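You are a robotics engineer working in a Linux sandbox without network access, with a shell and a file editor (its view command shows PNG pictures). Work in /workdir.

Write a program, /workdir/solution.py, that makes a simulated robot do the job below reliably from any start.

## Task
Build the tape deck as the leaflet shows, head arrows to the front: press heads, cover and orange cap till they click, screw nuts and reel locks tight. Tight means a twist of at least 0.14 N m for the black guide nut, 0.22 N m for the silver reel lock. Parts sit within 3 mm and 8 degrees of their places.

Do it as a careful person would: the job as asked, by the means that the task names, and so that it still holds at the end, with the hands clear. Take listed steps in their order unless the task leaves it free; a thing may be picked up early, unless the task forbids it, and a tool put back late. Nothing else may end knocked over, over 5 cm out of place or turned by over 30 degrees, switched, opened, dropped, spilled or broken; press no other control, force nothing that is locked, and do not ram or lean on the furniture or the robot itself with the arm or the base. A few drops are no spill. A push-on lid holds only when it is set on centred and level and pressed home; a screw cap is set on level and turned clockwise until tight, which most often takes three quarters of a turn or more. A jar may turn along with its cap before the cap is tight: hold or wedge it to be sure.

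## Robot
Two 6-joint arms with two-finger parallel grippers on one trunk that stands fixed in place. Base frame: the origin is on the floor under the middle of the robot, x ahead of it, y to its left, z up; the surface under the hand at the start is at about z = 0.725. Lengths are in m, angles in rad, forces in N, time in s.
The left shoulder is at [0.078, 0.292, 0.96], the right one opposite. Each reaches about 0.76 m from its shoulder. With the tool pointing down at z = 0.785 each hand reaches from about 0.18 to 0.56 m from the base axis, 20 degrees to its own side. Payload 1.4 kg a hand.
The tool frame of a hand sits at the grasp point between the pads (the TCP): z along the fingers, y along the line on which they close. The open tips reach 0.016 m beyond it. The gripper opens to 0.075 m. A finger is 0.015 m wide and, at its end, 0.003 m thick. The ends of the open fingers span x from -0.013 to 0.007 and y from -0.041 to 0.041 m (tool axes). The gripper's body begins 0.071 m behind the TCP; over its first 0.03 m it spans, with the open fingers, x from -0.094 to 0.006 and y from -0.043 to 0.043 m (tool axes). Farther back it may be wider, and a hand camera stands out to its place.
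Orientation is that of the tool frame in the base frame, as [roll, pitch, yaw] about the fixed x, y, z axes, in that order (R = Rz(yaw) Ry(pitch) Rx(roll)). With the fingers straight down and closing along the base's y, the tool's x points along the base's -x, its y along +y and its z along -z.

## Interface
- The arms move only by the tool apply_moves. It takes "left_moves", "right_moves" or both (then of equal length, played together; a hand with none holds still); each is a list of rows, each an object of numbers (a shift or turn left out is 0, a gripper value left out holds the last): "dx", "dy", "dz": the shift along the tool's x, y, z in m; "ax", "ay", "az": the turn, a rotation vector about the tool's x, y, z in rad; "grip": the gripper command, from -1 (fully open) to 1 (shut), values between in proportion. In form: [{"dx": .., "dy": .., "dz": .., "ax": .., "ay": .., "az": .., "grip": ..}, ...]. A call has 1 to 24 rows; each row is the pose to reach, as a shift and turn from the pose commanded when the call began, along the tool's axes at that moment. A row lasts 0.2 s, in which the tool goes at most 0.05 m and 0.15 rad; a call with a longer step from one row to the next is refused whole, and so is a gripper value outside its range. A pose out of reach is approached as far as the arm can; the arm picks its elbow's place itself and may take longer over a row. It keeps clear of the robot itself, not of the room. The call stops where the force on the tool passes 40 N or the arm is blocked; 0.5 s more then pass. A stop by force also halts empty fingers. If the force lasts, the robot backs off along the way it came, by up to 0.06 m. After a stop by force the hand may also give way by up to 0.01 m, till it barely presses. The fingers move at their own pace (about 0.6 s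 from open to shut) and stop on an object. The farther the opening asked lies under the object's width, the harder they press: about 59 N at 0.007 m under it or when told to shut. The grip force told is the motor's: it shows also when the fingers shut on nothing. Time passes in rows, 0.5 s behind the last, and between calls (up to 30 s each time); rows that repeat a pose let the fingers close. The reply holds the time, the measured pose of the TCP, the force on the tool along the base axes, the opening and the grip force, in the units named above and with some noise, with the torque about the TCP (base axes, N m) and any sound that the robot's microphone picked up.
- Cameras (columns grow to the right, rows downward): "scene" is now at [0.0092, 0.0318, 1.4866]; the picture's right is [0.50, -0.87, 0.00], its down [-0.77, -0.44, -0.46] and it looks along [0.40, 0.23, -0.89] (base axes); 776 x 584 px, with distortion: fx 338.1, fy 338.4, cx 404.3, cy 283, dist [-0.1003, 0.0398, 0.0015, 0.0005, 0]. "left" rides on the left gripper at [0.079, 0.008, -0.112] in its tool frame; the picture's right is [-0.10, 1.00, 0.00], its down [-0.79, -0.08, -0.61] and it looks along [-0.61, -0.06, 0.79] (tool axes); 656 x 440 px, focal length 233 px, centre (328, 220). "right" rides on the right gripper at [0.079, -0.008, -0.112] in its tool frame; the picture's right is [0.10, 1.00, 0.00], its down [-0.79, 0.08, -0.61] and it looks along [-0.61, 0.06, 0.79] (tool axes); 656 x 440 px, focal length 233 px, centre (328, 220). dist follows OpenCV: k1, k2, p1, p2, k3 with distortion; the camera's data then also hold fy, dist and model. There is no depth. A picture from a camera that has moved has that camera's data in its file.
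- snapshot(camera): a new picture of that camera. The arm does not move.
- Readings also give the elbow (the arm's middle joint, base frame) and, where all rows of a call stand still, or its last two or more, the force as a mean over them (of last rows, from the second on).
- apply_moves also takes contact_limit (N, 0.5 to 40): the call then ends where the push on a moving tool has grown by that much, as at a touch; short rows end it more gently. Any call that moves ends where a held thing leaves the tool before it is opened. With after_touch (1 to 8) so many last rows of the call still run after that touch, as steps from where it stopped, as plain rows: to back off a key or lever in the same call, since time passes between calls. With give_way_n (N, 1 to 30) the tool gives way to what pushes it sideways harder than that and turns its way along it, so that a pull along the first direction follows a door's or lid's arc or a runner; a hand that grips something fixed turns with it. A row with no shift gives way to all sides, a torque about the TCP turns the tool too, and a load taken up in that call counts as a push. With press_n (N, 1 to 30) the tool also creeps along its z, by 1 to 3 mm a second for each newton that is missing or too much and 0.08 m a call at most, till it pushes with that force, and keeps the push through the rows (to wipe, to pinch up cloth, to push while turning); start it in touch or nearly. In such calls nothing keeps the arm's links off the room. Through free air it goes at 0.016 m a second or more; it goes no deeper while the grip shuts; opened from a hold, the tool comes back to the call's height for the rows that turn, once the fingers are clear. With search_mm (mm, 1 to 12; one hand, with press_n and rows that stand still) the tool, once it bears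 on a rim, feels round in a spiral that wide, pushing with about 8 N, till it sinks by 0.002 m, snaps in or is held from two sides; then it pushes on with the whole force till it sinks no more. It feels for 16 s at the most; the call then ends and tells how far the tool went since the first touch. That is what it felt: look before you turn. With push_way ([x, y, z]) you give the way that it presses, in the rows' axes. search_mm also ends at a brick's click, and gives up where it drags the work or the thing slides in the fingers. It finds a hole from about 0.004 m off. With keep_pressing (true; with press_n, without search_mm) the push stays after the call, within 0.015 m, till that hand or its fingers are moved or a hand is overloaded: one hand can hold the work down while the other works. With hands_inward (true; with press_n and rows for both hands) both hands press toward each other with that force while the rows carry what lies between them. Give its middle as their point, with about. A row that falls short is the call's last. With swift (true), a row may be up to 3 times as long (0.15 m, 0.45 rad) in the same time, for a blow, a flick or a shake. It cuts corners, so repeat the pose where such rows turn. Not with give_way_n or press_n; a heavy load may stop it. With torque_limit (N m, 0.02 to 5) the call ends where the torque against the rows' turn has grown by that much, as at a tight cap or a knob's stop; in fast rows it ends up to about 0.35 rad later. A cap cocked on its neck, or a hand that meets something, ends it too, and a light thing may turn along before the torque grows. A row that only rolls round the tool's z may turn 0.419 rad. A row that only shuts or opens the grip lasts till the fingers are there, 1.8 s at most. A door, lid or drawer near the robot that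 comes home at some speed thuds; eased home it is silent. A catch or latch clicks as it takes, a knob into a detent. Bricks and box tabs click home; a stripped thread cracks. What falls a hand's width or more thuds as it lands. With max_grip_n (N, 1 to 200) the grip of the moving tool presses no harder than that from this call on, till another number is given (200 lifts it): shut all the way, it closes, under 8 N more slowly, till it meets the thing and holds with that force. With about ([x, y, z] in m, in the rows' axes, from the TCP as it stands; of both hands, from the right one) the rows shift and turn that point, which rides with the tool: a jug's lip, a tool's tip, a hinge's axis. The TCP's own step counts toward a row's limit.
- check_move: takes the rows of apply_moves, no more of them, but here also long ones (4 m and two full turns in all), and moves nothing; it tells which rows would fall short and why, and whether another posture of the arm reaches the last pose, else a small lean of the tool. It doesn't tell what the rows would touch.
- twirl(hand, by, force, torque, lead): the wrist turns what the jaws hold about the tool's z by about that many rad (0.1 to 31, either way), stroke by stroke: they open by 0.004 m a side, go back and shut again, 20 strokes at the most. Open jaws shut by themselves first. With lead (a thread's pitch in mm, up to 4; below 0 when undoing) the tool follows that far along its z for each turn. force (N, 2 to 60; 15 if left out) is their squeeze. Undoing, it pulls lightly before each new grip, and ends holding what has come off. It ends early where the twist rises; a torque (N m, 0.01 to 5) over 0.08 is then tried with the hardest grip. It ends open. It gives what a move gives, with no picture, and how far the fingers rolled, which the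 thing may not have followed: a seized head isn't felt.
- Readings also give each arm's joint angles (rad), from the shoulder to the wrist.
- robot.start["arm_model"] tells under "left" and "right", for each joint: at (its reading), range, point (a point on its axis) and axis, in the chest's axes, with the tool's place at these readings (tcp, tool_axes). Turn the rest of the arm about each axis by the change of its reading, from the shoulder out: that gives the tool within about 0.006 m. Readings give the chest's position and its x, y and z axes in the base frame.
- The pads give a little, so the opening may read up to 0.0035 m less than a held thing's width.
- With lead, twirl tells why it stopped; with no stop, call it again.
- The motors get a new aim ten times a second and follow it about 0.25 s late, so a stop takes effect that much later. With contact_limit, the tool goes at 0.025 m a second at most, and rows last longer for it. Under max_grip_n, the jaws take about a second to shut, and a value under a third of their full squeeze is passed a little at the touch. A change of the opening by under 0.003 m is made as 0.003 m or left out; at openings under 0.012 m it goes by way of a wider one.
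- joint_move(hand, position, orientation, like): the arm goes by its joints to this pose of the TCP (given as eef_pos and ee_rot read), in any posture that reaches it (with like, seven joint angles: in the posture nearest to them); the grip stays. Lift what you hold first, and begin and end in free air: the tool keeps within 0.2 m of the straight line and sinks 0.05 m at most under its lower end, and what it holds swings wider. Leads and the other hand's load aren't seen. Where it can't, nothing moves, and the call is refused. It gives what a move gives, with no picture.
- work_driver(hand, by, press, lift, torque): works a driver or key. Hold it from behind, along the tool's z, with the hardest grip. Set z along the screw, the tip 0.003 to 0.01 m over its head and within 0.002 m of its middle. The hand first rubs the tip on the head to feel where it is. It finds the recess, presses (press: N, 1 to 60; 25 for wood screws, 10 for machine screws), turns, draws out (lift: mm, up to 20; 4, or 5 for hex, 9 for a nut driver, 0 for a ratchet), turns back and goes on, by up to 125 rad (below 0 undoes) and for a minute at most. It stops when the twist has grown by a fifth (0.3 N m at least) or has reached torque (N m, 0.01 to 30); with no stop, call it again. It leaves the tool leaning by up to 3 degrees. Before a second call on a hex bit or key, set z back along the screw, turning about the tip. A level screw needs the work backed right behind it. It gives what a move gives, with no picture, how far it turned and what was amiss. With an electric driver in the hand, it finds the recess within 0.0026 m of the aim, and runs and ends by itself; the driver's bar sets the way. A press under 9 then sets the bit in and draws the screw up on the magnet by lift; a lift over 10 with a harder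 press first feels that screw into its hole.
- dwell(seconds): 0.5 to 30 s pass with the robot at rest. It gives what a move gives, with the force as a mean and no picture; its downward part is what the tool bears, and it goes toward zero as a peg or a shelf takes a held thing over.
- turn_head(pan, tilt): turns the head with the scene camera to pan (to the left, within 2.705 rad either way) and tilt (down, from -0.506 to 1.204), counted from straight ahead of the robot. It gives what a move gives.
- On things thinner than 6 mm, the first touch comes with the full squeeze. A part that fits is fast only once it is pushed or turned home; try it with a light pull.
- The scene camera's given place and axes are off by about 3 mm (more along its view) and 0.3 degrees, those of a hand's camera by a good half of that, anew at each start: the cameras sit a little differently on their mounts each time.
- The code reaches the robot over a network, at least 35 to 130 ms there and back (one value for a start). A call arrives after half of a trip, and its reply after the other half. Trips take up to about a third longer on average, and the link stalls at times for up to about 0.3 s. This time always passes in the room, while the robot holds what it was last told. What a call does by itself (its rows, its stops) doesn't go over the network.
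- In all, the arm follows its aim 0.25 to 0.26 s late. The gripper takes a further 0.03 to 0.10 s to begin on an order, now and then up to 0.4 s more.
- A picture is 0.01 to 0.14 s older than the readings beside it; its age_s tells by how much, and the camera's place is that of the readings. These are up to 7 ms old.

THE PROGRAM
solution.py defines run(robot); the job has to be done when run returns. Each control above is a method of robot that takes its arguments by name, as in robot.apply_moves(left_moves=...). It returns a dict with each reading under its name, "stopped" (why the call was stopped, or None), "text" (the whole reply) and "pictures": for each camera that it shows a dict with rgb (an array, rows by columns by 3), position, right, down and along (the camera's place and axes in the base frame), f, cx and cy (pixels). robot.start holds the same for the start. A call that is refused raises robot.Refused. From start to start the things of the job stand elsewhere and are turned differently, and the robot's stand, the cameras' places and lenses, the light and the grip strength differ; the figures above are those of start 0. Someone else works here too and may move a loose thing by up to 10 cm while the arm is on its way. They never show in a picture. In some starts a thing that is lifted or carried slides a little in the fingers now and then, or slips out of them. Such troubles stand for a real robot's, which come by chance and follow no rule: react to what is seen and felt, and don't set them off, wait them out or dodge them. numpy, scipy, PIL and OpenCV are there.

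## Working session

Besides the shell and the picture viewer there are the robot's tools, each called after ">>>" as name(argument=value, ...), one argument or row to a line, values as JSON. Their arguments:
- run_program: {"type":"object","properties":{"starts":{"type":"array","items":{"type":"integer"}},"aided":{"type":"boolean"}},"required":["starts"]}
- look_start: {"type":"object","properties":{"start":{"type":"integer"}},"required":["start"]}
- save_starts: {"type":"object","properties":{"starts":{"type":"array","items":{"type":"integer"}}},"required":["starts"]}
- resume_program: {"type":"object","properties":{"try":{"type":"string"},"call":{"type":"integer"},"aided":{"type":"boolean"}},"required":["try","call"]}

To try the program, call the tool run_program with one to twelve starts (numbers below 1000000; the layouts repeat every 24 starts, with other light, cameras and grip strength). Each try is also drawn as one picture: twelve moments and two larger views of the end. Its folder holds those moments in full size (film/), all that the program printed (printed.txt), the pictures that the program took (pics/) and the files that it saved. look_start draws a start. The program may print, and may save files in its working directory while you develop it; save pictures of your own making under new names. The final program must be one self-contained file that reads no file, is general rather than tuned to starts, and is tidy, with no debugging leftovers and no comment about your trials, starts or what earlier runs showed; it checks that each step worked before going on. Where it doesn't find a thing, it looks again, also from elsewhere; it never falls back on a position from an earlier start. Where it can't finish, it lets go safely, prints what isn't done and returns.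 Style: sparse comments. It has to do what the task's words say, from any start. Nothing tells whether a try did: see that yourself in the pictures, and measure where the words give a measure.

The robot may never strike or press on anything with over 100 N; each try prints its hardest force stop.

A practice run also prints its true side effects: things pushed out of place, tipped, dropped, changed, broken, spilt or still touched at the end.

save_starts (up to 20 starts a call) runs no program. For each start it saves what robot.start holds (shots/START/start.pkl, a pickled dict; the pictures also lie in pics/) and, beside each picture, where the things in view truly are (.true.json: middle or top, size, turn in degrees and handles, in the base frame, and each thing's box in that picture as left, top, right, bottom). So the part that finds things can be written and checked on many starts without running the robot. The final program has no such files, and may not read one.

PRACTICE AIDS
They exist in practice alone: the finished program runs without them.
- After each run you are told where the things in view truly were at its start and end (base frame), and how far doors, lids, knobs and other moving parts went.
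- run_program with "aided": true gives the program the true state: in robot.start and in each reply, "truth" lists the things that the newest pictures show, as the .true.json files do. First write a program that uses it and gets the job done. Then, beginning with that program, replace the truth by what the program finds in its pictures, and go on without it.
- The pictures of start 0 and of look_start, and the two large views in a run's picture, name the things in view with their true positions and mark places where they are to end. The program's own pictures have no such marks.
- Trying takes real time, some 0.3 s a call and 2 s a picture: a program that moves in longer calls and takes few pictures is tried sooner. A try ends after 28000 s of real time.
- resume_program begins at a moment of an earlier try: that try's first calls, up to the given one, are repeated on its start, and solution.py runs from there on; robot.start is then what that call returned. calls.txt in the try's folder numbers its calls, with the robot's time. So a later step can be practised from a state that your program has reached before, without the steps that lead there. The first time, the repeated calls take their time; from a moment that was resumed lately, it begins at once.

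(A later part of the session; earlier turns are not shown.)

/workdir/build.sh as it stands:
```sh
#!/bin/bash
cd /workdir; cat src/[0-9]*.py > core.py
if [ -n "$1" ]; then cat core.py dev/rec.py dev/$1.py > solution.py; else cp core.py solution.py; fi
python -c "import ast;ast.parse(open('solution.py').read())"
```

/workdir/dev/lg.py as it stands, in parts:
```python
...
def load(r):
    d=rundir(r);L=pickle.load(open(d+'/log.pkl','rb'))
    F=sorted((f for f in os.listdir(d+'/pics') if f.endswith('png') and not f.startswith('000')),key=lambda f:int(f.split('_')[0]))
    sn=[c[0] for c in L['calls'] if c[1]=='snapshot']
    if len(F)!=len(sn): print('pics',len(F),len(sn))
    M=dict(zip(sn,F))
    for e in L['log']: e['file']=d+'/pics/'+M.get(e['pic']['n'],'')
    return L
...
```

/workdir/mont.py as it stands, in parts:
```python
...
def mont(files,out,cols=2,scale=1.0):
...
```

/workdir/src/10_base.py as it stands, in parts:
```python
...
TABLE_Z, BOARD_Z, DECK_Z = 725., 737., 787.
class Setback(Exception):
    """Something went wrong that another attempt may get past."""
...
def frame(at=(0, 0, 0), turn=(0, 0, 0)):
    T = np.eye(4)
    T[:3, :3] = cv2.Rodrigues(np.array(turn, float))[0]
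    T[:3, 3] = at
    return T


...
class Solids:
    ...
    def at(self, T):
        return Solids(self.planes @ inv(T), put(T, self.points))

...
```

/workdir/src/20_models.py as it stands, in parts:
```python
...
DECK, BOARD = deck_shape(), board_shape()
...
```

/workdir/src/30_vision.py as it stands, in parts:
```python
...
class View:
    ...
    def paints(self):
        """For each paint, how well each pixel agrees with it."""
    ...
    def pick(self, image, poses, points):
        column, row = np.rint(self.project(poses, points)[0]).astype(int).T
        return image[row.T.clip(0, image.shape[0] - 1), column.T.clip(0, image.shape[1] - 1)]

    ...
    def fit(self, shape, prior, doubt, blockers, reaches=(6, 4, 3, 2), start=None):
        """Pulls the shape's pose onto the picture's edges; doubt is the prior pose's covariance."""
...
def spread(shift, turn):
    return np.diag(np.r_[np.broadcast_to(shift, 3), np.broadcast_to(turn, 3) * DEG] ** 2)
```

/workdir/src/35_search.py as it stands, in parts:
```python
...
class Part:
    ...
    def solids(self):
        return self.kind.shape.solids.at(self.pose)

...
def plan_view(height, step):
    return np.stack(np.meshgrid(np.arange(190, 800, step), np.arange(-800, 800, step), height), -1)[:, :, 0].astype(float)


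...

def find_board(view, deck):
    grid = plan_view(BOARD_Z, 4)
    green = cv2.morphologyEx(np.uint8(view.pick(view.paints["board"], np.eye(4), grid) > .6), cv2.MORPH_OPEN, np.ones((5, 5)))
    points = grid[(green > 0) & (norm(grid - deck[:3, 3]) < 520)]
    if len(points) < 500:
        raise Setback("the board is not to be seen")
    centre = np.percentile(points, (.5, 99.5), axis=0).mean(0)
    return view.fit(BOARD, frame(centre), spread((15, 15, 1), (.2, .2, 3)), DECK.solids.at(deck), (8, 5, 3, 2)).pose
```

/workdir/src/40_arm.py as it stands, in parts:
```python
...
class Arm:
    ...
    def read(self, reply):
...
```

```bash
cd /workdir && cat dev/rec.py dev/exp2.py dev/lg.py dev/old.py dev/crops.py dev/fake.py; ls runs; cat mont.py
```

```text
# ---- dev recording
import pickle as _pk, time as _time
np.set_printoptions(suppress=True, precision=2, linewidth=220)
_out = open('out.txt', 'w')
LOG = []
class Rec:
    def __init__(s, robot):
        s.r = robot; s.start = robot.start; s.Refused = robot.Refused; s.n = 0; s.truth = {}; s.calls = []; s.last = None; s.pic = None
        s.note(robot.start)
    def note(s, r):
        if 'truth' in r and r['truth']: s.things = r['truth']
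    def __getattr__(s, k):
        f = getattr(s.r, k)
        def g(**kw):
            r = f(**kw); s.n += 1; s.note(r)
            s.calls.append((s.n, k, kw, {a: b for a, b in r.items() if a not in ('pictures', 'truth')}))
            if k == 'snapshot':
                p = r['pictures'][kw['camera']]; s.pic = dict({a: b for a, b in p.items() if a != 'rgb'}, n=s.n, cam=kw['camera'])
            else:
                ex = {a: b for a, b in r.items() if a not in s.start and 'joints allow' not in a and 'mean force' not in a and a != 'truth'}
                if ex or r.get('stopped'): P('   !!', k, r.get('stopped'), ex)
            return r
        return g
R_ = None
def P(*a): print(R_.n if R_ else 0, *[round(float(x), 2) if isinstance(x, (float, np.floating)) else x for x in a], file=_out, flush=True)
def dump():
    _pk.dump(dict(log=LOG, calls=R_.calls, start={k: v for k, v in R_.start.items() if k != 'pictures'}), open('log.pkl', 'wb'))
_TAB={0: [0.2747, 0.1912, 1.0336, 0.3183, -0.1003, 0.9754], 1: [0.3115, 0.238, 0.9749, 0.2668, -0.061, 1.0151], 2: [0.2397, 0.487, 1.0292, 0.2569, -0.0906, 1.024], 3: [0.236, 0.4948, 0.9752, 0.2627, -0.0839, 1.0265], 4: [0.3073, 0.2484, 1.0272, 0.2702, -0.033, 0.9759], 5: [0.3197, 0.2322, 1.0042, 0.3138, -0.1122, 0.9754], 6: [0.2962, 0.2603, 1.0335, 0.2703, -0.0302, 1.0028], 7: [0.2296, 0.4999, 0.975, 0.2662, -0.0585, 0.9761], 8: [0.2381, 0.4885, 1.0052, 0.2661, -0.0619, 0.9752], 9: [0.2066, 0.5149, 0.9746, 0.3001, -0.3992, 0.9749], 10: [0.3252, 0.2249, 1.0121, 0.3187, -0.1002, 0.9755], 11: [0.1999, 0.5248, 1.0183, 0.2724, -0.0236, 0.9766], 12: [0.3162, 0.2362, 0.975, 0.2638, -0.0693, 0.9753], 13: [0.2288, 0.5001, 0.9747, 0.2703, -0.0343, 0.9758], 14: [0.2307, 0.4967, 0.9754, 0.2625, -0.0767, 0.9754], 15: [0.232, 0.498, 0.9751, 0.2701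, -0.045, 0.9962], 16: [0.2414, 0.4852, 1.0075, 0.2565, -0.0952, 1.0226], 17: [0.232, 0.4999, 0.9756, 0.3191, -0.0966, 0.9757], 18: [0.1992, 0.5179, 1.0181, 0.2716, -0.0208, 0.9757], 19: [0.2391, 0.4929, 0.9743, 0.2573, -0.0828, 1.014], 20: [0.2283, 0.496, 1.0054, 0.3192, -0.0985, 0.9756], 21: [0.2302, 0.4931, 1.0216, 0.3148, -0.1086, 0.9756], 22: [0.2077, 0.5133, 1.0268, 0.2715, -0.0252, 1.0003], 23: [0.2525, 0.4739, 0.9756, 0.3194, -0.0987, 0.9767]}
def layout(robot): return min(_TAB,key=lambda k:norm(np.array(_TAB[k])-np.r_[robot.start['left_eef_pos'],robot.start['right_eef_pos']]))

def truth_pose(t):
    return spin(t['yaw'] * DEG, (t['centre'][0] * 1e3, t['centre'][1] * 1e3, t['foot_top_z'][0] * 1e3))
def grasp(kind, heading, pitch):
    return frame((0, 0, kind.tips + 6 * np.cos(pitch) + 7.5 * abs(np.sin(pitch)))) @ tool_turn(heading, pitch) @ frame((0, 0, -10))
def coarse(view, T):
    f = cv2.GaussianBlur(view.rgb, (0, 0), 1.5); s = f.sum(2) + 20
    blue = np.clip((f[..., 2] - f[..., 0]) / s * 25 + .6, 0, 1) * np.clip(1.5 - (f[..., 1] - f[..., 2]) / s * 30, 0, 1) * np.clip((s - 110) / 40, 0, 1)
    org = np.clip(((f[..., 0] - f[..., 1]) / s - .12) * 10, 0, 1); dark = np.clip((190 - s) / 60, 0, 1)
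    O = np.array([(x, 126, 0) for x in range(-160, 161, 20)] + [(s * 171, y, 0) for s in (1, -1) for y in range(-110, 120, 15)])
    I = np.array([(x, 115, 0) for x in range(-160, 161, 20)] + [(s * 160, y, 0) for s in (1, -1) for y in range(-100, 120, 15)])
    S = np.array([(x, -111, 0) for x in range(-160, 161, 10)]); K = np.vstack([24 * circle(12) + (*a, 6) for a in SPINDLES])
    g = np.radians(np.arange(-8, 8.1, 1)); w = corners(g, g, g); Q = Rotation.from_rotvec(w).as_matrix(); sc = 0
    for Pp, im, k in [(I, blue, 1), (O, blue, -1), (S, org, 1.5), (K, dark, 1)]:
        Y = (put(T, Pp) - view.pose[:3, 3]) @ Q.transpose(0, 2, 1) @ view.pose[:3, :3]; uv = Y[..., :2] / np.maximum(Y[..., 2:], 5) * view.f + view.centre
        sc = sc + k * view.sample(uv, im, cv2.INTER_LINEAR).sum(1)
    return [swing(T, view.pose[:3, 3], w[i]) for i in np.argsort(-sc)[:12:2]]
def run(robot):
    global R_
    R_ = robot = Rec(robot)
    try: exp(robot)
    except Exception:
        import traceback; P(traceback.format_exc()); print(traceback.format_exc()[-600:])
    dump()
def exp(robot):
    L, R = Arm(robot, 'left'), Arm(robot, 'right'); cal = L.calibration
    for a, s in ((L, 1), (R, -1)):
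        a.play([np.array([s * 1.3, -.2, 0, -.5, 0, 0])]); a.goal = a.pose
    robot.snapshot(camera='scene'); things = list(robot.things); LOG.append(dict(tag='scene', pic=robot.pic, truth=things))
    d = [t for t in things if 'deck' in t['name']][0]; TD = truth_pose(d); TD[2, 3] = DECK_Z; cal.deck = TD.copy(); cal.P[21:, 21:] *= 1e-4
    loose = [[t['name'], truth_pose(t)] for t in things if 'deck' not in t['name']]
    placed = []; held = [None]
    kinds = {s.kind.name: s.kind for s in LEAFLET}
    def look(tag, first=False, **kw):
        v = L.snapshot(); B = gripper(L.opening).at(L.pose)
        for k, T in placed: B = B + k.shape.solids.at(cal.deck @ T)
        if held[0]: B = B + held[0][0].shape.solids.at(L.pose @ held[0][1])
        if first: f = max((v.fit(DECK, cal.deck, cal.doubt(L.q), B, (10, 6, 4, 3, 2, 2), T) for T in coarse(v, cal.deck)), key=lambda f: f.hits)
        else: f = v.fit(DECK, cal.deck, cal.doubt(L.q), B)
        before = L.pose; seen = f.pose @ inv(cal.deck); cam0 = v.pose
        dd = twist(cal.deck, f.pose); mh = dd @ np.linalg.solve(cal.doubt(L.q), dd)
        if f.hits > 40 and f.share > .6 and (mh < 40 or first): cal.update(L.q, f)
        if first: cal.forget(); cal.P[21:, 21:] *= 1e-4
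        P('  look', tag, f.hits, f.share, mh, twist(before, L.pose) / [1, 1, 1, DEG, DEG, DEG])
        LOG.append(dict(tag=tag, pic=robot.pic, truth=robot.things, q=L.q, tool=L.pose, cam=cal.camera(L.q), deck=cal.deck, opening=L.opening, hits=f.hits, share=f.share, aim=L.aim, placed=[(k.name, T) for k, T in placed], **kw))
        return v
    def near(name, p):
        c = [t for t in robot.things if t['name'] == name]
        return min(c, key=lambda t: norm(np.array(t['centre']) * 1e3 - p)) if c else None
    def tr(name, T):
        t = near(name, T[:3, 3])
        return None if t is None else np.r_[np.array(t['centre']) * 1e3 - put(T, [0, 0, kinds[name].height / 2]), wrap(t['yaw'] * DEG - yaw_of(T)) / DEG, t['tilt']]
    c = TD[:3, 3]
    lay = layout(robot); P('layout', lay)
    if lay == 19: return dynamics(robot, L)
    for i, (dx, dy, z, h, p) in enumerate([(-90, 0, 960, 0, 10), (-80, 60, 900, -50, 5), (-80, -60, 900, 50, 10)]):
        L.travel(frame((c[0] + dx, c[1] + dy, z)) @ tool_turn(h * DEG, p * DEG), 900); look('deck', i == 0)
    for dy, x in ((250, 430), (-220, 430)):
        if 1:
            p = np.array([x, c[1] + dy, 930]); L.travel(frame(p) @ tool_turn(L.bearing(p), 0), 900); look('survey')
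            for t in robot.things:
                if t['name'] in kinds and not any(l[0] == t['name'] and norm(l[1][:3, 3] - truth_pose(t)[:3, 3]) < 110 for l in loose): loose.append([t['name'], truth_pose(t)])
    P('cal', cal.x[:6] / DEG, cal.x[12:18])

    for n, p in (('head cover', (511, c[1] - 268, 737)), ('orange roller cap', (453, c[1] + 240, 737))):
        if not any(l[0] == n for l in loose): loose.append([n, spin(-np.pi / 2, p)])
    board = Solids.hull(corners((360, 690), (c[1] - 365, c[1] + 365), (700, 737)))
    def settle(T, within=.7, tries=2):
        L.goal = T
        for _ in range(tries):
            if norm(twist(L.pose, T)[:3]) < within: break
            L.trim = np.clip(L.linkage.angles(L.aim) - L.q, -.03, .03); q = L.solve(T); L.play([(q + L.q) / 2, q, q])
    def u(e): return e / [1, 1, 1, DEG, DEG, DEG]
    def snd(): return [l for l in L.reply['text'].split('\n') if not l.startswith(('left_', 'right_', 'chest', 'head pan', 'clock'))]
    for si in {7: [0, 2, 3], 12: [4, 5, 6], 13: [7, 9, 11], 9: [13, 15], 0: [8, 10, 12], 1: [14, 16], 10: [0, 1, 2, 3]}[lay]:
        step = LEAFLET[si]; kind = step.kind; seat = cal.deck @ step.seat
        it = min([l for l in loose if l[0] == kind.name], key=lambda l: norm(l[1][:3, 3] - seat[:3, 3])); loose[:] = [l for l in loose if l is not it]; T = it[1]
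        obst = DECK.solids.at(cal.deck) + board
        for k, A in placed: obst = obst + k.shape.solids.at(cal.deck @ A)
        for n, A in loose: obst = obst + kinds[n].shape.solids.at(A)
        def cost(A, op, up):
            q = [cal.reading(lift(A, z)) for z in (0, up)]; lw = min(map(leeway, q))
            if lw < .08: return 1e9
            cl = (gripper(op) + CAMERA_BOX).at(A).clearance(obst)
            return 1e9 if cl < .5 else 30 / cl + 3 / lw + 4 * abs(q[0][5]) + 10 * abs(q[0][4])
        best = (1e8, None)
        for pitch in np.arange(20 if kind is LOCK else 0, 46, 5) * DEG:
            if kind.turns:
                for h in (kind.turns if kind is COVER else (0, 90, 180, -90)):
                    G = grasp(kind, h * DEG, pitch); cc = cost(T @ G, kind.width + 16, 10) + cost(seat @ G, kind.width + 5, step.pin + 6) + pitch / DEG + (50 if h not in kind.turns else 0)
                    if cc < best[0]: best = (cc, T @ G, seat @ G, pitch)
            else:
                def side(A, op, up): return min(((cost(A @ G, op, up), A @ G) for G in (grasp(kind, L.bearing(A[:3, 3]) - yaw_of(A) + h * DEG, pitch) for h in range(-105, 106, 15))), key=lambda x: x[0])
                a, b = side(T, kind.width + 16, 10), side(seat, kind.width + 6, step.pin + 6); cc = a[0] + b[0] + pitch / DEG
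                if cc < best[0]: best = (cc, a[1], b[1], pitch)
        if best[1] is None: P('NO PLAN', kind.name); continue
        _, A, B, pitch = best
        P('==', si, kind.name, 'cost', best[0], 'pitch', pitch / DEG, cal.reading(A) / DEG, cal.reading(B) / DEG)
        for att in range(4):
            L.travel(lift(A, 40), 880, opening=kind.width + 18); look('above', kind=kind.name)
            t = near(kind.name, T[:3, 3])
            if t: T2 = truth_pose(t); P('  moved', twist(T, T2)); A = (T2 @ inv(T) if kind.turns else frame(T2[:3, 3] - T[:3, 3])) @ A; T = T2
            L.trim = np.clip(L.linkage.angles(L.aim) - L.q, -.02, .02); L.glide(A, 10, rest=1); settle(A, 1.2, 1); P('  at', u(twist(A, L.pose)), L.force); look('at', kind=kind.name)
            t = near(kind.name, T[:3, 3])
            if t is None or norm(truth_pose(t)[:3, 3] - T[:3, 3]) < 4: break
        L.grip(0); P('  gripped', L.opening, L.reply['left_gripper_force']); G = inv(L.pose) @ T; G[1, 3] -= put(G, [0, 0, kind.tips + 6])[1]; held[0] = (kind, G)
        look('gripped', kind=kind.name); P('  truth', tr(kind.name, L.pose @ G))
        H = lift(B, step.pin + 12); st = L.travel(H, 885); look('hover', kind=kind.name, step=si)
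        e = tr(kind.name, L.pose @ G); P('  truth-model', e)
        if st or e is None or norm(e[:3]) > 15: P('LOST'); L.grip(60); held[0] = None; continue
        B = frame(-e[:3] - (put(B @ G, [0, 0, 0]) - seat[:3, 3])) @ B
        L.trim = np.clip(L.linkage.angles(L.aim) - L.q, -.02, .02); L.glide(lift(B, step.pin + 3), 3, rest=1); look('hover', kind=kind.name, step=si); P('  truth-seat', tr(kind.name, seat), u(twist(B, L.pose)))
        settle(lift(B, step.pin + 2)); P('  start', u(twist(B, L.pose)))
        w = L.aim[:3, :3].T @ -UP; t0 = L.reply['clock']
        L.play([L.linkage.angles(L.aim) - L.trim] * 10, press_n=22 if step.fixing == 'click' else 6, search_mm=5, push_way=w.tolist()); P('  SEARCH', L.reply['clock'] - t0, snd(), u(twist(B, L.pose)), L.force); L.resync()
        look('searched', kind=kind.name, step=si); P('  truth-seat', tr(kind.name, seat))
        for k in range(3):
            if L.force[2] < 4: break
            L.glide(lift(L.goal, min(30, (L.force[2] - 2) / .55)), 10, rest=2); P('  relax', u(twist(B, L.pose)), L.force); L.resync()
        if step.fixing == 'screw':
            look('relaxed', kind=kind.name, step=si); e = tr(kind.name, seat); P('  truth-seat', e)
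            axis = seat[:3, 3]; z = e[2]; half = (55 if pitch == 0 else 40) * DEG
            def at(h, z): return lift(spin(L.bearing(axis) + h, axis), z) @ grasp(kind, 0, pitch)
            h0 = wrap(yaw_of(B @ DOWN) - L.bearing(axis))
            for k in range(14):
                n = int((h0 + half) / .125) + 1; path = [L.solve(at(h, z - 5)) for h in np.linspace(h0, -half, n + 1)]
                st = L.play(path + path[-1:] * 2, torque_limit=step.torque + .1); M = L.reply['left_ft_torque']; e2 = twist(at(-half, z), L.pose)
                look('stroke', kind=kind.name, step=si); e = tr(kind.name, seat); P('  STROKE', k, st, M, L.force, u(e2), 'truth', e, snd()); z = e[2]
                if st:
                    for j in range(4):
                        L.play([L.solve(swing(L.goal, axis, -UP * (j + 1) * 3 * DEG))] * 3); P('   more', L.reply['left_ft_torque'], u(twist(L.goal, L.pose)), L.force, snd())
                    look('stroke', kind=kind.name, step=si); P('   truth', tr(kind.name, seat)); break
                L.trim = np.zeros(6); L.play([L.solve(at(-half, z))] * 2, kind.width + 12)
                path = [L.solve(at(h, z)) for h in np.linspace(-half, half, 8)]; L.play(path + path[-1:]); P('   back', u(twist(at(half, z), L.pose))); L.goal = at(half, z); L.grip(0); h0 = half
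            L.resync()
        L.grip(L.opening + 8); held[0] = None; placed.append((kind, step.seat)); L.resync()
        L.glide(lift(L.goal, 45), 15, rest=1); look('after', kind=kind.name, step=si); P('  FINAL', kind.name, tr(kind.name, seat))
    L.travel(frame((400, 300, 950)) @ tool_turn(0, .2), 900); look('end')
def dynamics(robot, L):
    A = frame((440, 300, 890)) @ tool_turn(0, 0); L.travel(A, 900); rng = np.random.default_rng(0)
    def rep(t, T): P(t, twist(T, L.pose)[:3], (L.linkage.angles(L.aim) - L.q) / DEG, np.array(L.reply['left_contact_force']))
    def wait(T, n=3):
        for _ in range(n): L.read(robot.dwell(seconds=.5)); rep('    wait', T)
    rep('arrive', A); wait(A)
    for d in [(0, 0, -2), (2, 0, 0), (-1, 0, 0), (0, 0, 3), (0, 1.5, 0), (-3, -3, 0)]:
        A = frame(d) @ A; L.glide(A); rep(f'step{d}', A); wait(A, 2)
    for rest in (1, 3):
        for d in [(0, 0, -2), (2, 0, 0), (-1, 0, 0), (0, 0, 3), (0, 1.5, 0), (-3, -3, 0)]:
            A = frame(d) @ A; L.glide(A, rest=rest); rep(f'step{d} rest{rest}', A); wait(A, 1)
    for pace in (1, 3, 8):
        L.glide(lift(A, 24), 10); rep('up', L.goal)
        for k in range(4): L.glide(lift(L.goal, -8), pace * 1.01); rep(f'down pace {pace}', L.goal)
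    for amp in (2, 4):
        for k in range(5):
            A = frame(np.r_[rng.normal(0, 1.5, 3)]) @ A; q = L.solve(A)
            L.play([q + s * amp * .2 * DEG * np.array([.5, .6, -1, 1, 1, 1]) for s in (1, -1, .8, -.6, .4, -.2, 0, 0)]); L.goal = A; rep(f'dither {amp}', A)
import pickle,cv2,numpy as np,sys,glob,os
sys.path.insert(0,'/workdir')
from mont import mont
np.set_printoptions(suppress=True,precision=2,linewidth=200)
def rundir(r): return sorted(glob.glob(f'/workdir/runs/{r}*'),key=len)[0]
def load(r):
    d=rundir(r);L=pickle.load(open(d+'/log.pkl','rb'))
    F=sorted((f for f in os.listdir(d+'/pics') if f.endswith('png') and not f.startswith('000')),key=lambda f:int(f.split('_')[0]))
    sn=[c[0] for c in L['calls'] if c[1]=='snapshot']
    if len(F)!=len(sn): print('pics',len(F),len(sn))
    M=dict(zip(sn,F))
    for e in L['log']: e['file']=d+'/pics/'+M.get(e['pic']['n'],'')
    return L
def picture(e):
    p=dict(e['pic']);p['rgb']=cv2.imread(e['file'])[...,::-1].copy();return p
def crop(e,box=(248,190,408,310),z=3,txt=True):
    im=picture(e)['rgb'][::-1,::-1,::-1][box[1]:box[3],box[0]:box[2]];im=cv2.resize(im,None,fx=z,fy=z,interpolation=cv2.INTER_CUBIC)
    if txt: cv2.putText(im,f"{e['pic']['n']} {e['tag']}",(4,14),0,.5,(0,255,255),1)
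    return im
# entries of the early runs, with camera poses in the true base frame
import sys;sys.path.insert(0,'/workdir/dev')
from lg import *
from core import *
def tpose(t):
    return spin(t['yaw']*DEG,(t['centre'][0]*1e3,t['centre'][1]*1e3,t['foot_top_z'][0]*1e3))
def entries():
    for r in ['009','010_start10','010_start12','010_start13','010_start9','010_start0','010_start1']:
        L=load(r);d=[t for t in L['log'][0]['truth'] if 'deck' in t['name']][0];TD=tpose(d);TD[2,3]=787
        for e in L['log'][1:]:
            C=TD@frame((0,-2,0))@inv(e['deck']);e['cam']=C@e['cam'];e['tool']=C@e['tool'];e['deck']=TD;e['run']=r
            yield e
import sys;sys.path.insert(0,'/workdir/dev')
from old import *
def best(E,name,n,zoom=1.6,gap=25,size=320,gamma=.75,runs=None):
    c=[]
    for e in E:
        if runs and e['run'] not in runs: continue
        for t in e['truth']:
            if t['name']==name:
                p=put(inv(e['cam']),np.array(t['centre'])*1e3);uv=p[:2]/p[2]*232.9+(327.5,219.5)
                if p[2]>0 and 40<uv[0]<616 and 40<uv[1]<400 and not (gripper(e['opening']).at(e['tool'])+DECK.solids.at(lift(e['deck'],-8))).hides(e['cam'][:3,3],np.array(t['centre'])*1e3+9*circle(8),0).any(): c.append((norm(p),uv,e,max(t['size'])*1e3/p[2]*232.9,t))
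    c.sort(key=lambda x:x[0]);r=[];used=[]
    for d,uv,e,s,t in c:
        if any(norm(e['cam'][:3,3]-u)<gap for u in used): continue
        used.append(e['cam'][:3,3]);s=int(s*zoom)
        im=cv2.getRectSubPix(picture(e)['rgb'],(s,s),tuple(map(float,uv)))[::-1,::-1,::-1];im=np.uint8(255*(im/255)**gamma);im=cv2.resize(im,(size,size),interpolation=cv2.INTER_CUBIC);cv2.putText(im,f"{e['run'][-4:]} {e['pic']['n']} y{t['yaw']} t{t['tilt']}",(3,14),0,.5,(0,255,255));r.append(im)
        if len(r)==n: break
    return r
# kinematic stand-in, to catch plain errors before a real try
import pickle,json,sys,numpy as np
sys.path.insert(0,'/workdir')
from scipy.spatial.transform import Rotation as Rot
class Fake:
    class Refused(Exception): pass
    def __init__(s,n):
        import core;s.c=core;s.start=pickle.load(open(f'/workdir/shots/{n}/start.pkl','rb'));s.S=dict(s.start);s.n=0
        s.T={h:core.frame(np.array(s.S[h+'_eef_pos'])*1e3,Rot.from_euler('xyz',s.S[h+'_ee_rot']).as_rotvec()) for h in('left','right')}
        s.M={h:core.inv(s.T[h])@core.lens_pose(s.start['pictures'][h]) for h in s.T};s.truth=[]
        for c in('scene','left','right'):
            for t in json.load(open(f'/workdir/shots/{n}/pics/000_{c}.true.json'))['things']:
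                if not any(t['centre']==u['centre'] for u in s.truth): s.truth.append(t)
    def reply(s):
        for h,T in s.T.items():
            T=s.c.lift(T,max(0,getattr(s,'floor',0)-T[2,3]));s.S[h+'_eef_pos']=(T[:3,3]/1e3).tolist();s.S[h+'_ee_rot']=Rot.from_matrix(T[:3,:3]).as_euler('xyz').tolist()
        s.n+=1
        if s.n%9==0: s.S['left_contact_force']=[0,0,36]
        else: s.S['left_contact_force']=[0,0,0]
        return dict(s.S,truth=s.truth)
    def apply_moves(s,left_moves=None,right_moves=None,**k):
        for h,rows in(('left',left_moves),('right',right_moves)):
            if not rows: continue
            assert len(rows)<=24;b=np.zeros(6)
            for r in rows:
                v=np.array([r[k] for k in('dx','dy','dz','ax','ay','az')]);assert np.linalg.norm((v-b)[:3])<.05 and np.linalg.norm((v-b)[3:])<.15;b=v
                if 'grip' in r: s.S[h+'_finger_gap']=.0375*(1-r['grip'])
            s.T[h]=s.T[h]@s.c.frame(v[:3]*1e3,v[3:])
        return s.reply()
    def twirl(s,**k): return s.reply()
    def dwell(s,**k): return s.reply()
    def snapshot(s,camera):
        p=dict(s.start['pictures'][camera])
        if camera!='scene':
            C=s.T[camera]@s.M[camera];p.update(position=C[:3,3]/1e3,right=C[:3,0],down=C[:3,1],along=C[:3,2],rgb=np.zeros_like(p['rgb']))
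        return dict(pictures={camera:p},truth=s.truth)
if __name__=='__main__':
    import os;os.makedirs('/tmp/f',exist_ok=True);os.chdir('/tmp/f');import solution;solution.run(Fake(int(sys.argv[1])))
002_start1
004_start0
005_start7
006_start0
006_start12
006_start7
007_start7
008_start7
009_start7
010_start0
010_start1
010_start10
010_start12
010_start13
010_start19
010_start9
import sys,cv2,numpy as np
def mont(files,out,cols=2,scale=1.0):
    ims=[cv2.imread(f) if isinstance(f,str) else f for f in files]
    ims=[cv2.resize(i,None,fx=scale,fy=scale,interpolation=cv2.INTER_CUBIC if scale>1 else cv2.INTER_AREA) for i in ims]
    h=max(i.shape[0] for i in ims);w=max(i.shape[1] for i in ims)
    rows=(len(ims)+cols-1)//cols
    M=np.zeros((rows*h,cols*w,3),np.uint8)
    for k,i in enumerate(ims):
        M[k//cols*h:k//cols*h+i.shape[0],k%cols*w:k%cols*w+i.shape[1]]=i
    cv2.imwrite(out,M)
if __name__=='__main__':
    mont(sys.argv[4:],sys.argv[1],int(sys.argv[2]),float(sys.argv[3]))
```

View /workdir/start0/pics/000_scene.png

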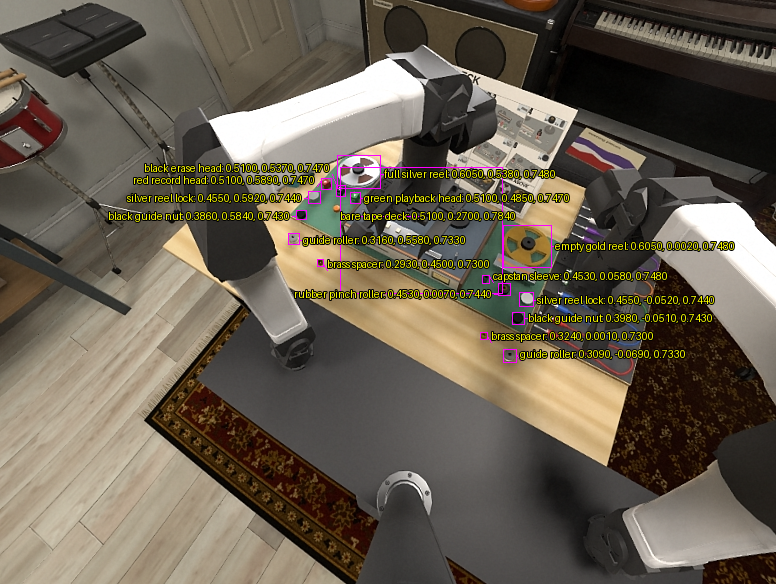

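```bash
cd /workdir && cat /tmp/a.py; python - <<'E'
import json,numpy as np
for n in (0,2,3,6,11,17,22):
    T=[]
    for c in('scene','left','right'):
        for t in json.load(open(f'/workdir/shots/{n}/pics/000_{c}.true.json'))['things']:
            if not any(t['centre']==u['centre'] for u in T): T.append(t)
    print(n,'; '.join(f"{t['name'].split()[-1] if 'head' not in t['name'] and 'reel' not in t['name'] and 'pinch' not in t['name'] else t['name'].split()[1]} {int(t['centre'][0]*1e3)},{int(t['centre'][1]*1e3)},{int(t['centre'][2]*1e3)} y{t['yaw']} t{t['tilt']}" for t in T))
print(T[0])
E
```

```text
import sys;sys.path.insert(0,'/workdir/dev')
from crops import *
import json,time
P=[(r,picture(load(r)['log'][0]),load(r)['log'][0]['truth']) for r in ['009','010_start10','010_start12','010_start13','010_start9','010_start0','010_start1']]
P+=[(n,pickle.load(open(f'shots/{n}/start.pkl','rb'))['pictures']['scene'],json.load(open(f'shots/{n}/pics/000_scene.true.json'))['things']) for n in range(24)]
for n,p,th in P:
    t0=time.time();v=View(p);T=tpose([t for t in th if 'deck' in t['name']][0]);T[2,3]=787
    try: D=find_deck(v);B=find_board(v,D);f=v.fit(DECK,D,spread(1,.2),Solids(),(2,2));print(n,twist(T,D)/[1,1,1,DEG,DEG,DEG],round(f.share,2),(B[:3,3]-D[:3,3]),round((yaw_of(B)-yaw_of(D)+yaw_of(T))/DEG,2),round(time.time()-t0,1))
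    except Setback as e: print(n,e)
0 deck 510,270,784 y-90.0 t0; spacer 293,450,730 y-158.0 t0; roller 316,558,733 y-145.0 t0; spacer 324,1,730 y-128.0 t0; roller 309,-69,733 y176.0 t0; sleeve 453,58,748 y-90.0 t0; pinch 453,7,744 y-90.0 t0; silver 605,538,748 y-90.0 t0; gold 605,2,748 y-90.0 t0; nut 386,584,743 y160.0 t0; reel 455,592,744 y-90.0 t0; nut 398,-51,743 y-90.0 t0; reel 455,-52,744 y-90.0 t0; erase 510,537,747 y-78.0 t0; record 510,589,747 y-105.0 t0; playback 510,485,747 y-82.0 t0
2 deck 510,270,784 y-90.0 t0; spacer 408,706,730 y107.0 t0; roller 348,506,738 y94.0 t90; spacer 314,59,730 y112.0 t0; roller 352,-111,733 y88.0 t0; sleeve 453,58,748 y-90.0 t0; pinch 453,7,744 y-90.0 t0; silver 605,538,748 y-90.0 t0; gold 605,2,748 y-90.0 t0; nut 398,591,743 y-90.0 t0; reel 455,592,744 y-90.0 t0; nut 398,-51,743 y-90.0 t0; reel 455,-52,744 y-90.0 t0; erase 510,537,747 y-78.0 t0; record 510,589,747 y-105.0 t0; playback 510,485,747 y-82.0 t0
3 deck 510,270,784 y-90.0 t0; spacer 359,599,730 y143.0 t0; roller 315,643,733 y24.0 t0; spacer 374,57,742 y159.0 t0; roller 342,-31,733 y-35.0 t0; sleeve 655,94,748 y96.0 t0; pinch 453,7,744 y-90.0 t0; silver 605,538,748 y-90.0 t0; gold 605,2,748 y-90.0 t0; nut 398,591,743 y-90.0 t0; reel 455,592,744 y-90.0 t0; nut 407,-41,743 y-105.0 t0; reel 455,-52,744 y-90.0 t0; erase 510,537,747 y-78.0 t0; record 510,589,747 y-105.0 t0; playback 505,472,747 y89.0 t0
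6 deck 510,320,784 y-90.0 t0; spacer 327,492,730 y-29.0 t0; roller 342,706,733 y-29.0 t0; spacer 215,94,730 y-135.0 t0; roller 360,46,740 y-92.0 t45; sleeve 453,108,748 y-90.0 t0; pinch 453,57,744 y-90.0 t0; silver 605,588,748 y-90.0 t0; gold 605,52,748 y-90.0 t0; nut 398,641,743 y-90.0 t0; reel 455,642,744 y-90.0 t0; nut 398,-1,743 y-90.0 t0; reel 455,-2,744 y-90.0 t0; erase 510,587,747 y-78.0 t0; record 514,624,747 y96.0 t0; playback 510,535,747 y-82.0 t0
11 deck 491,364,782 y0.0 t1; spacer 308,518,730 y2.0 t0; roller 302,657,733 y51.0 t0; spacer 274,132,730 y-105.0 t0; roller 347,155,733 y81.0 t0; sleeve 453,108,748 y-90.0 t0; pinch 457,151,744 y116.0 t0; silver 605,588,748 y-90.0 t0; gold 605,52,748 y-90.0 t0; nut 398,641,743 y-90.0 t0; reel 455,642,744 y-90.0 t0; nut 398,-1,743 y-90.0 t0; reel 455,-2,744 y-90.0 t0; erase 510,587,747 y-78.0 t0; record 510,639,747 y-105.0 t0; playback 510,535,747 y-82.0 t0
17 deck 510,270,784 y-90.0 t0; spacer 296,449,730 y5.0 t0; roller 306,616,733 y-141.0 t0; spacer 276,-103,730 y-27.0 t0; roller 305,29,733 y-78.0 t0; sleeve 453,58,748 y-90.0 t0; pinch 453,7,744 y-90.0 t0; silver 605,538,748 y-90.0 t0; gold 605,2,748 y-90.0 t0; nut 383,596,743 y-10.0 t0; reel 455,592,744 y-90.0 t0; nut 398,-51,743 y-90.0 t0; reel 455,-52,744 y-90.0 t0; erase 510,537,747 y-78.0 t0; record 510,589,747 y-105.0 t0; playback 498,493,747 y175.0 t0
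22 deck 508,336,784 y-7.0 t0; spacer 272,482,730 y61.0 t0; roller 316,583,733 y138.0 t0; spacer 357,92,730 y-139.0 t0; roller 309,98,733 y-47.0 t0; sleeve 505,137,748 y-97.0 t0; pinch 453,57,744 y-90.0 t0; silver 605,588,748 y-90.0 t0; gold 605,52,748 y-90.0 t0; nut 379,633,743 y83.0 t0; reel 455,642,744 y-90.0 t0; nut 397,-13,743 y-97.0 t0; reel 455,-2,744 y-90.0 t0; erase 510,587,747 y-78.0 t0; record 510,639,747 y-105.0 t0; playback 510,535,747 y-82.0 t0
{'name': 'bare tape deck', 'centre': [0.508, 0.336, 0.784], 'size': [0.346, 0.244, 0.094], 'yaw': -7.0, 'tilt': 0, 'foot_top_z': [0.737, 0.831], 'box': [290, 158, 468, 316]}
```

```bash
cd /workdir && python - <<'E'
import sys;sys.path.insert(0,'dev')
from lg import *
ims=[]
for r in ['009','010_start10','010_start12','010_start13']:
    L=load(r);e=L['log'][0];ims.append(cv2.imread(e['file'])[40:440,200:700])
mont(ims,'v/a.png',2,1.5)
E
```

```text
(no output)
```

View /workdir/v/a.png

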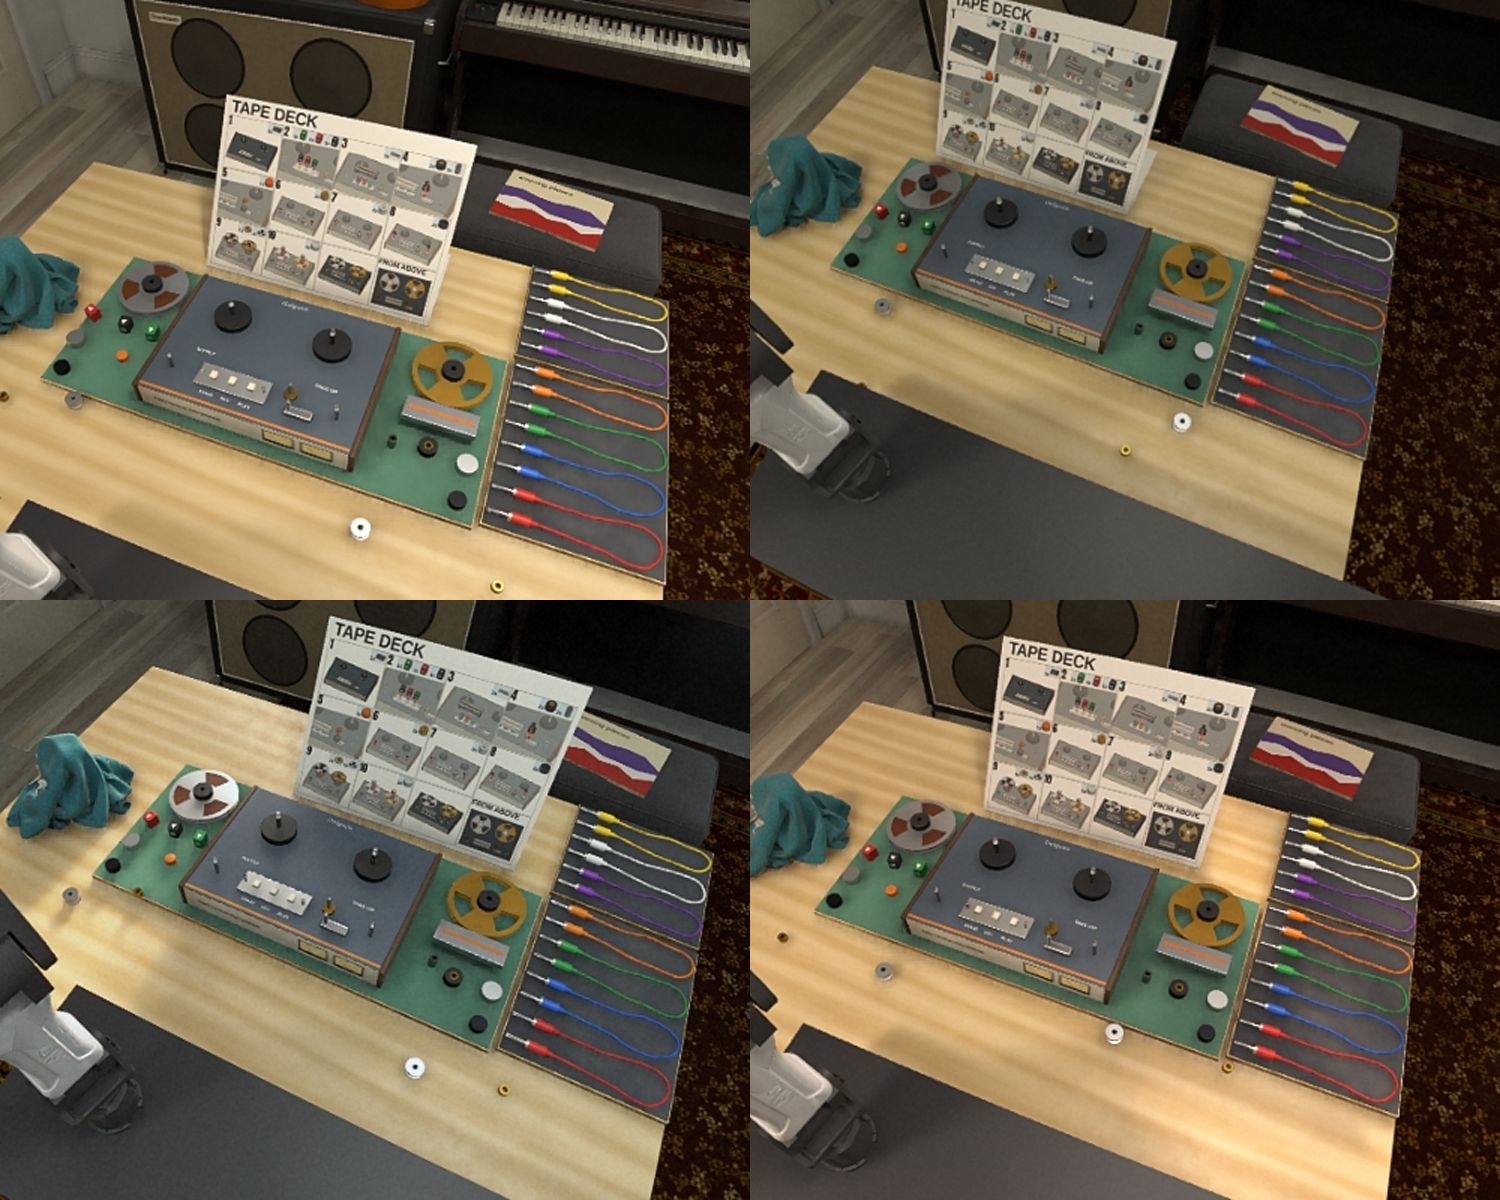

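```bash
cd /workdir && python - <<'E'
s=open('src/35_search.py').read()
a=s.index('def find_board')
s=s[:a]+'''def find_board(view, deck):
    grid = plan_view(BOARD_Z, 4)
    green = cv2.blur(view.pick(view.paints["board"] - view.paints["wood"] / 2, np.eye(4), grid), (75, 175))
    if green.max() < .1:
        raise Setback("the board is not to be seen")
    centre = grid.reshape(-1, 3)[green.argmax()]
    return view.fit(BOARD, frame(centre), spread((15, 15, 1), (.2, .2, 3)), DECK.solids.at(deck), (8, 5, 3, 2)).pose
'''
open('src/35_search.py','w').write(s)
E
./build.sh; sed -i 's/for n in range(24)\]/for n in (11,22,23,3)]/' /tmp/a.py; python /tmp/a.py
```

```text
009 [ 2.86 -2.32  0.91 -0.08 -0.17 -0.16] 0.92 [ 11.08   0.64 -50.92] 0.08 5.4
010_start10 [-1.65 -1.19 -0.8  -0.02 -0.05 -0.33] 0.87 [ 10.72   0.9  -50.33] 0.0 5.5
010_start12 [-1.06  1.99  1.69  0.04 -0.11  0.31] 0.9 [ 10.72   0.11 -50.71] 0.03 5.5
010_start13 [-4.92 -2.21 -2.64 -0.36  0.    0.09] 0.92 [ 10.3    0.48 -49.6 ] 0.08 5.6
010_start9 [ 6.8  -0.31 -1.08 -0.22 -0.17  0.26] 0.86 [ 11.14   1.35 -50.5 ] 0.05 5.6
010_start0 [-1.06 -3.08  1.68 -0.07  0.03 -0.35] 0.87 [ 10.63  -0.18 -50.82] 0.24 5.6
010_start1 [ 1.1   1.41 -0.49 -0.05 -0.16  0.02] 0.89 [ 10.68   0.92 -50.51] -0.01 5.9
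11 [-9.09 -5.02 -4.1  -0.02  0.1  -0.34] 0.87 [ 29.85 -47.7  -46.8 ] 0.27 5.8
22 [0.7  1.47 0.65 0.02 0.07 0.11] 0.91 [ 12.92 -15.71 -50.93] -0.07 5.9
23 [ 5.49 -0.95 -0.48  0.08  0.11  0.51] 0.81 [ 13.9   -9.6  -51.03] -0.67 5.8
3 [ 0.16  0.75 -0.98 -0.13 -0.11  0.15] 0.89 [ 10.75  -0.33 -49.97] -0.0 6.0
```

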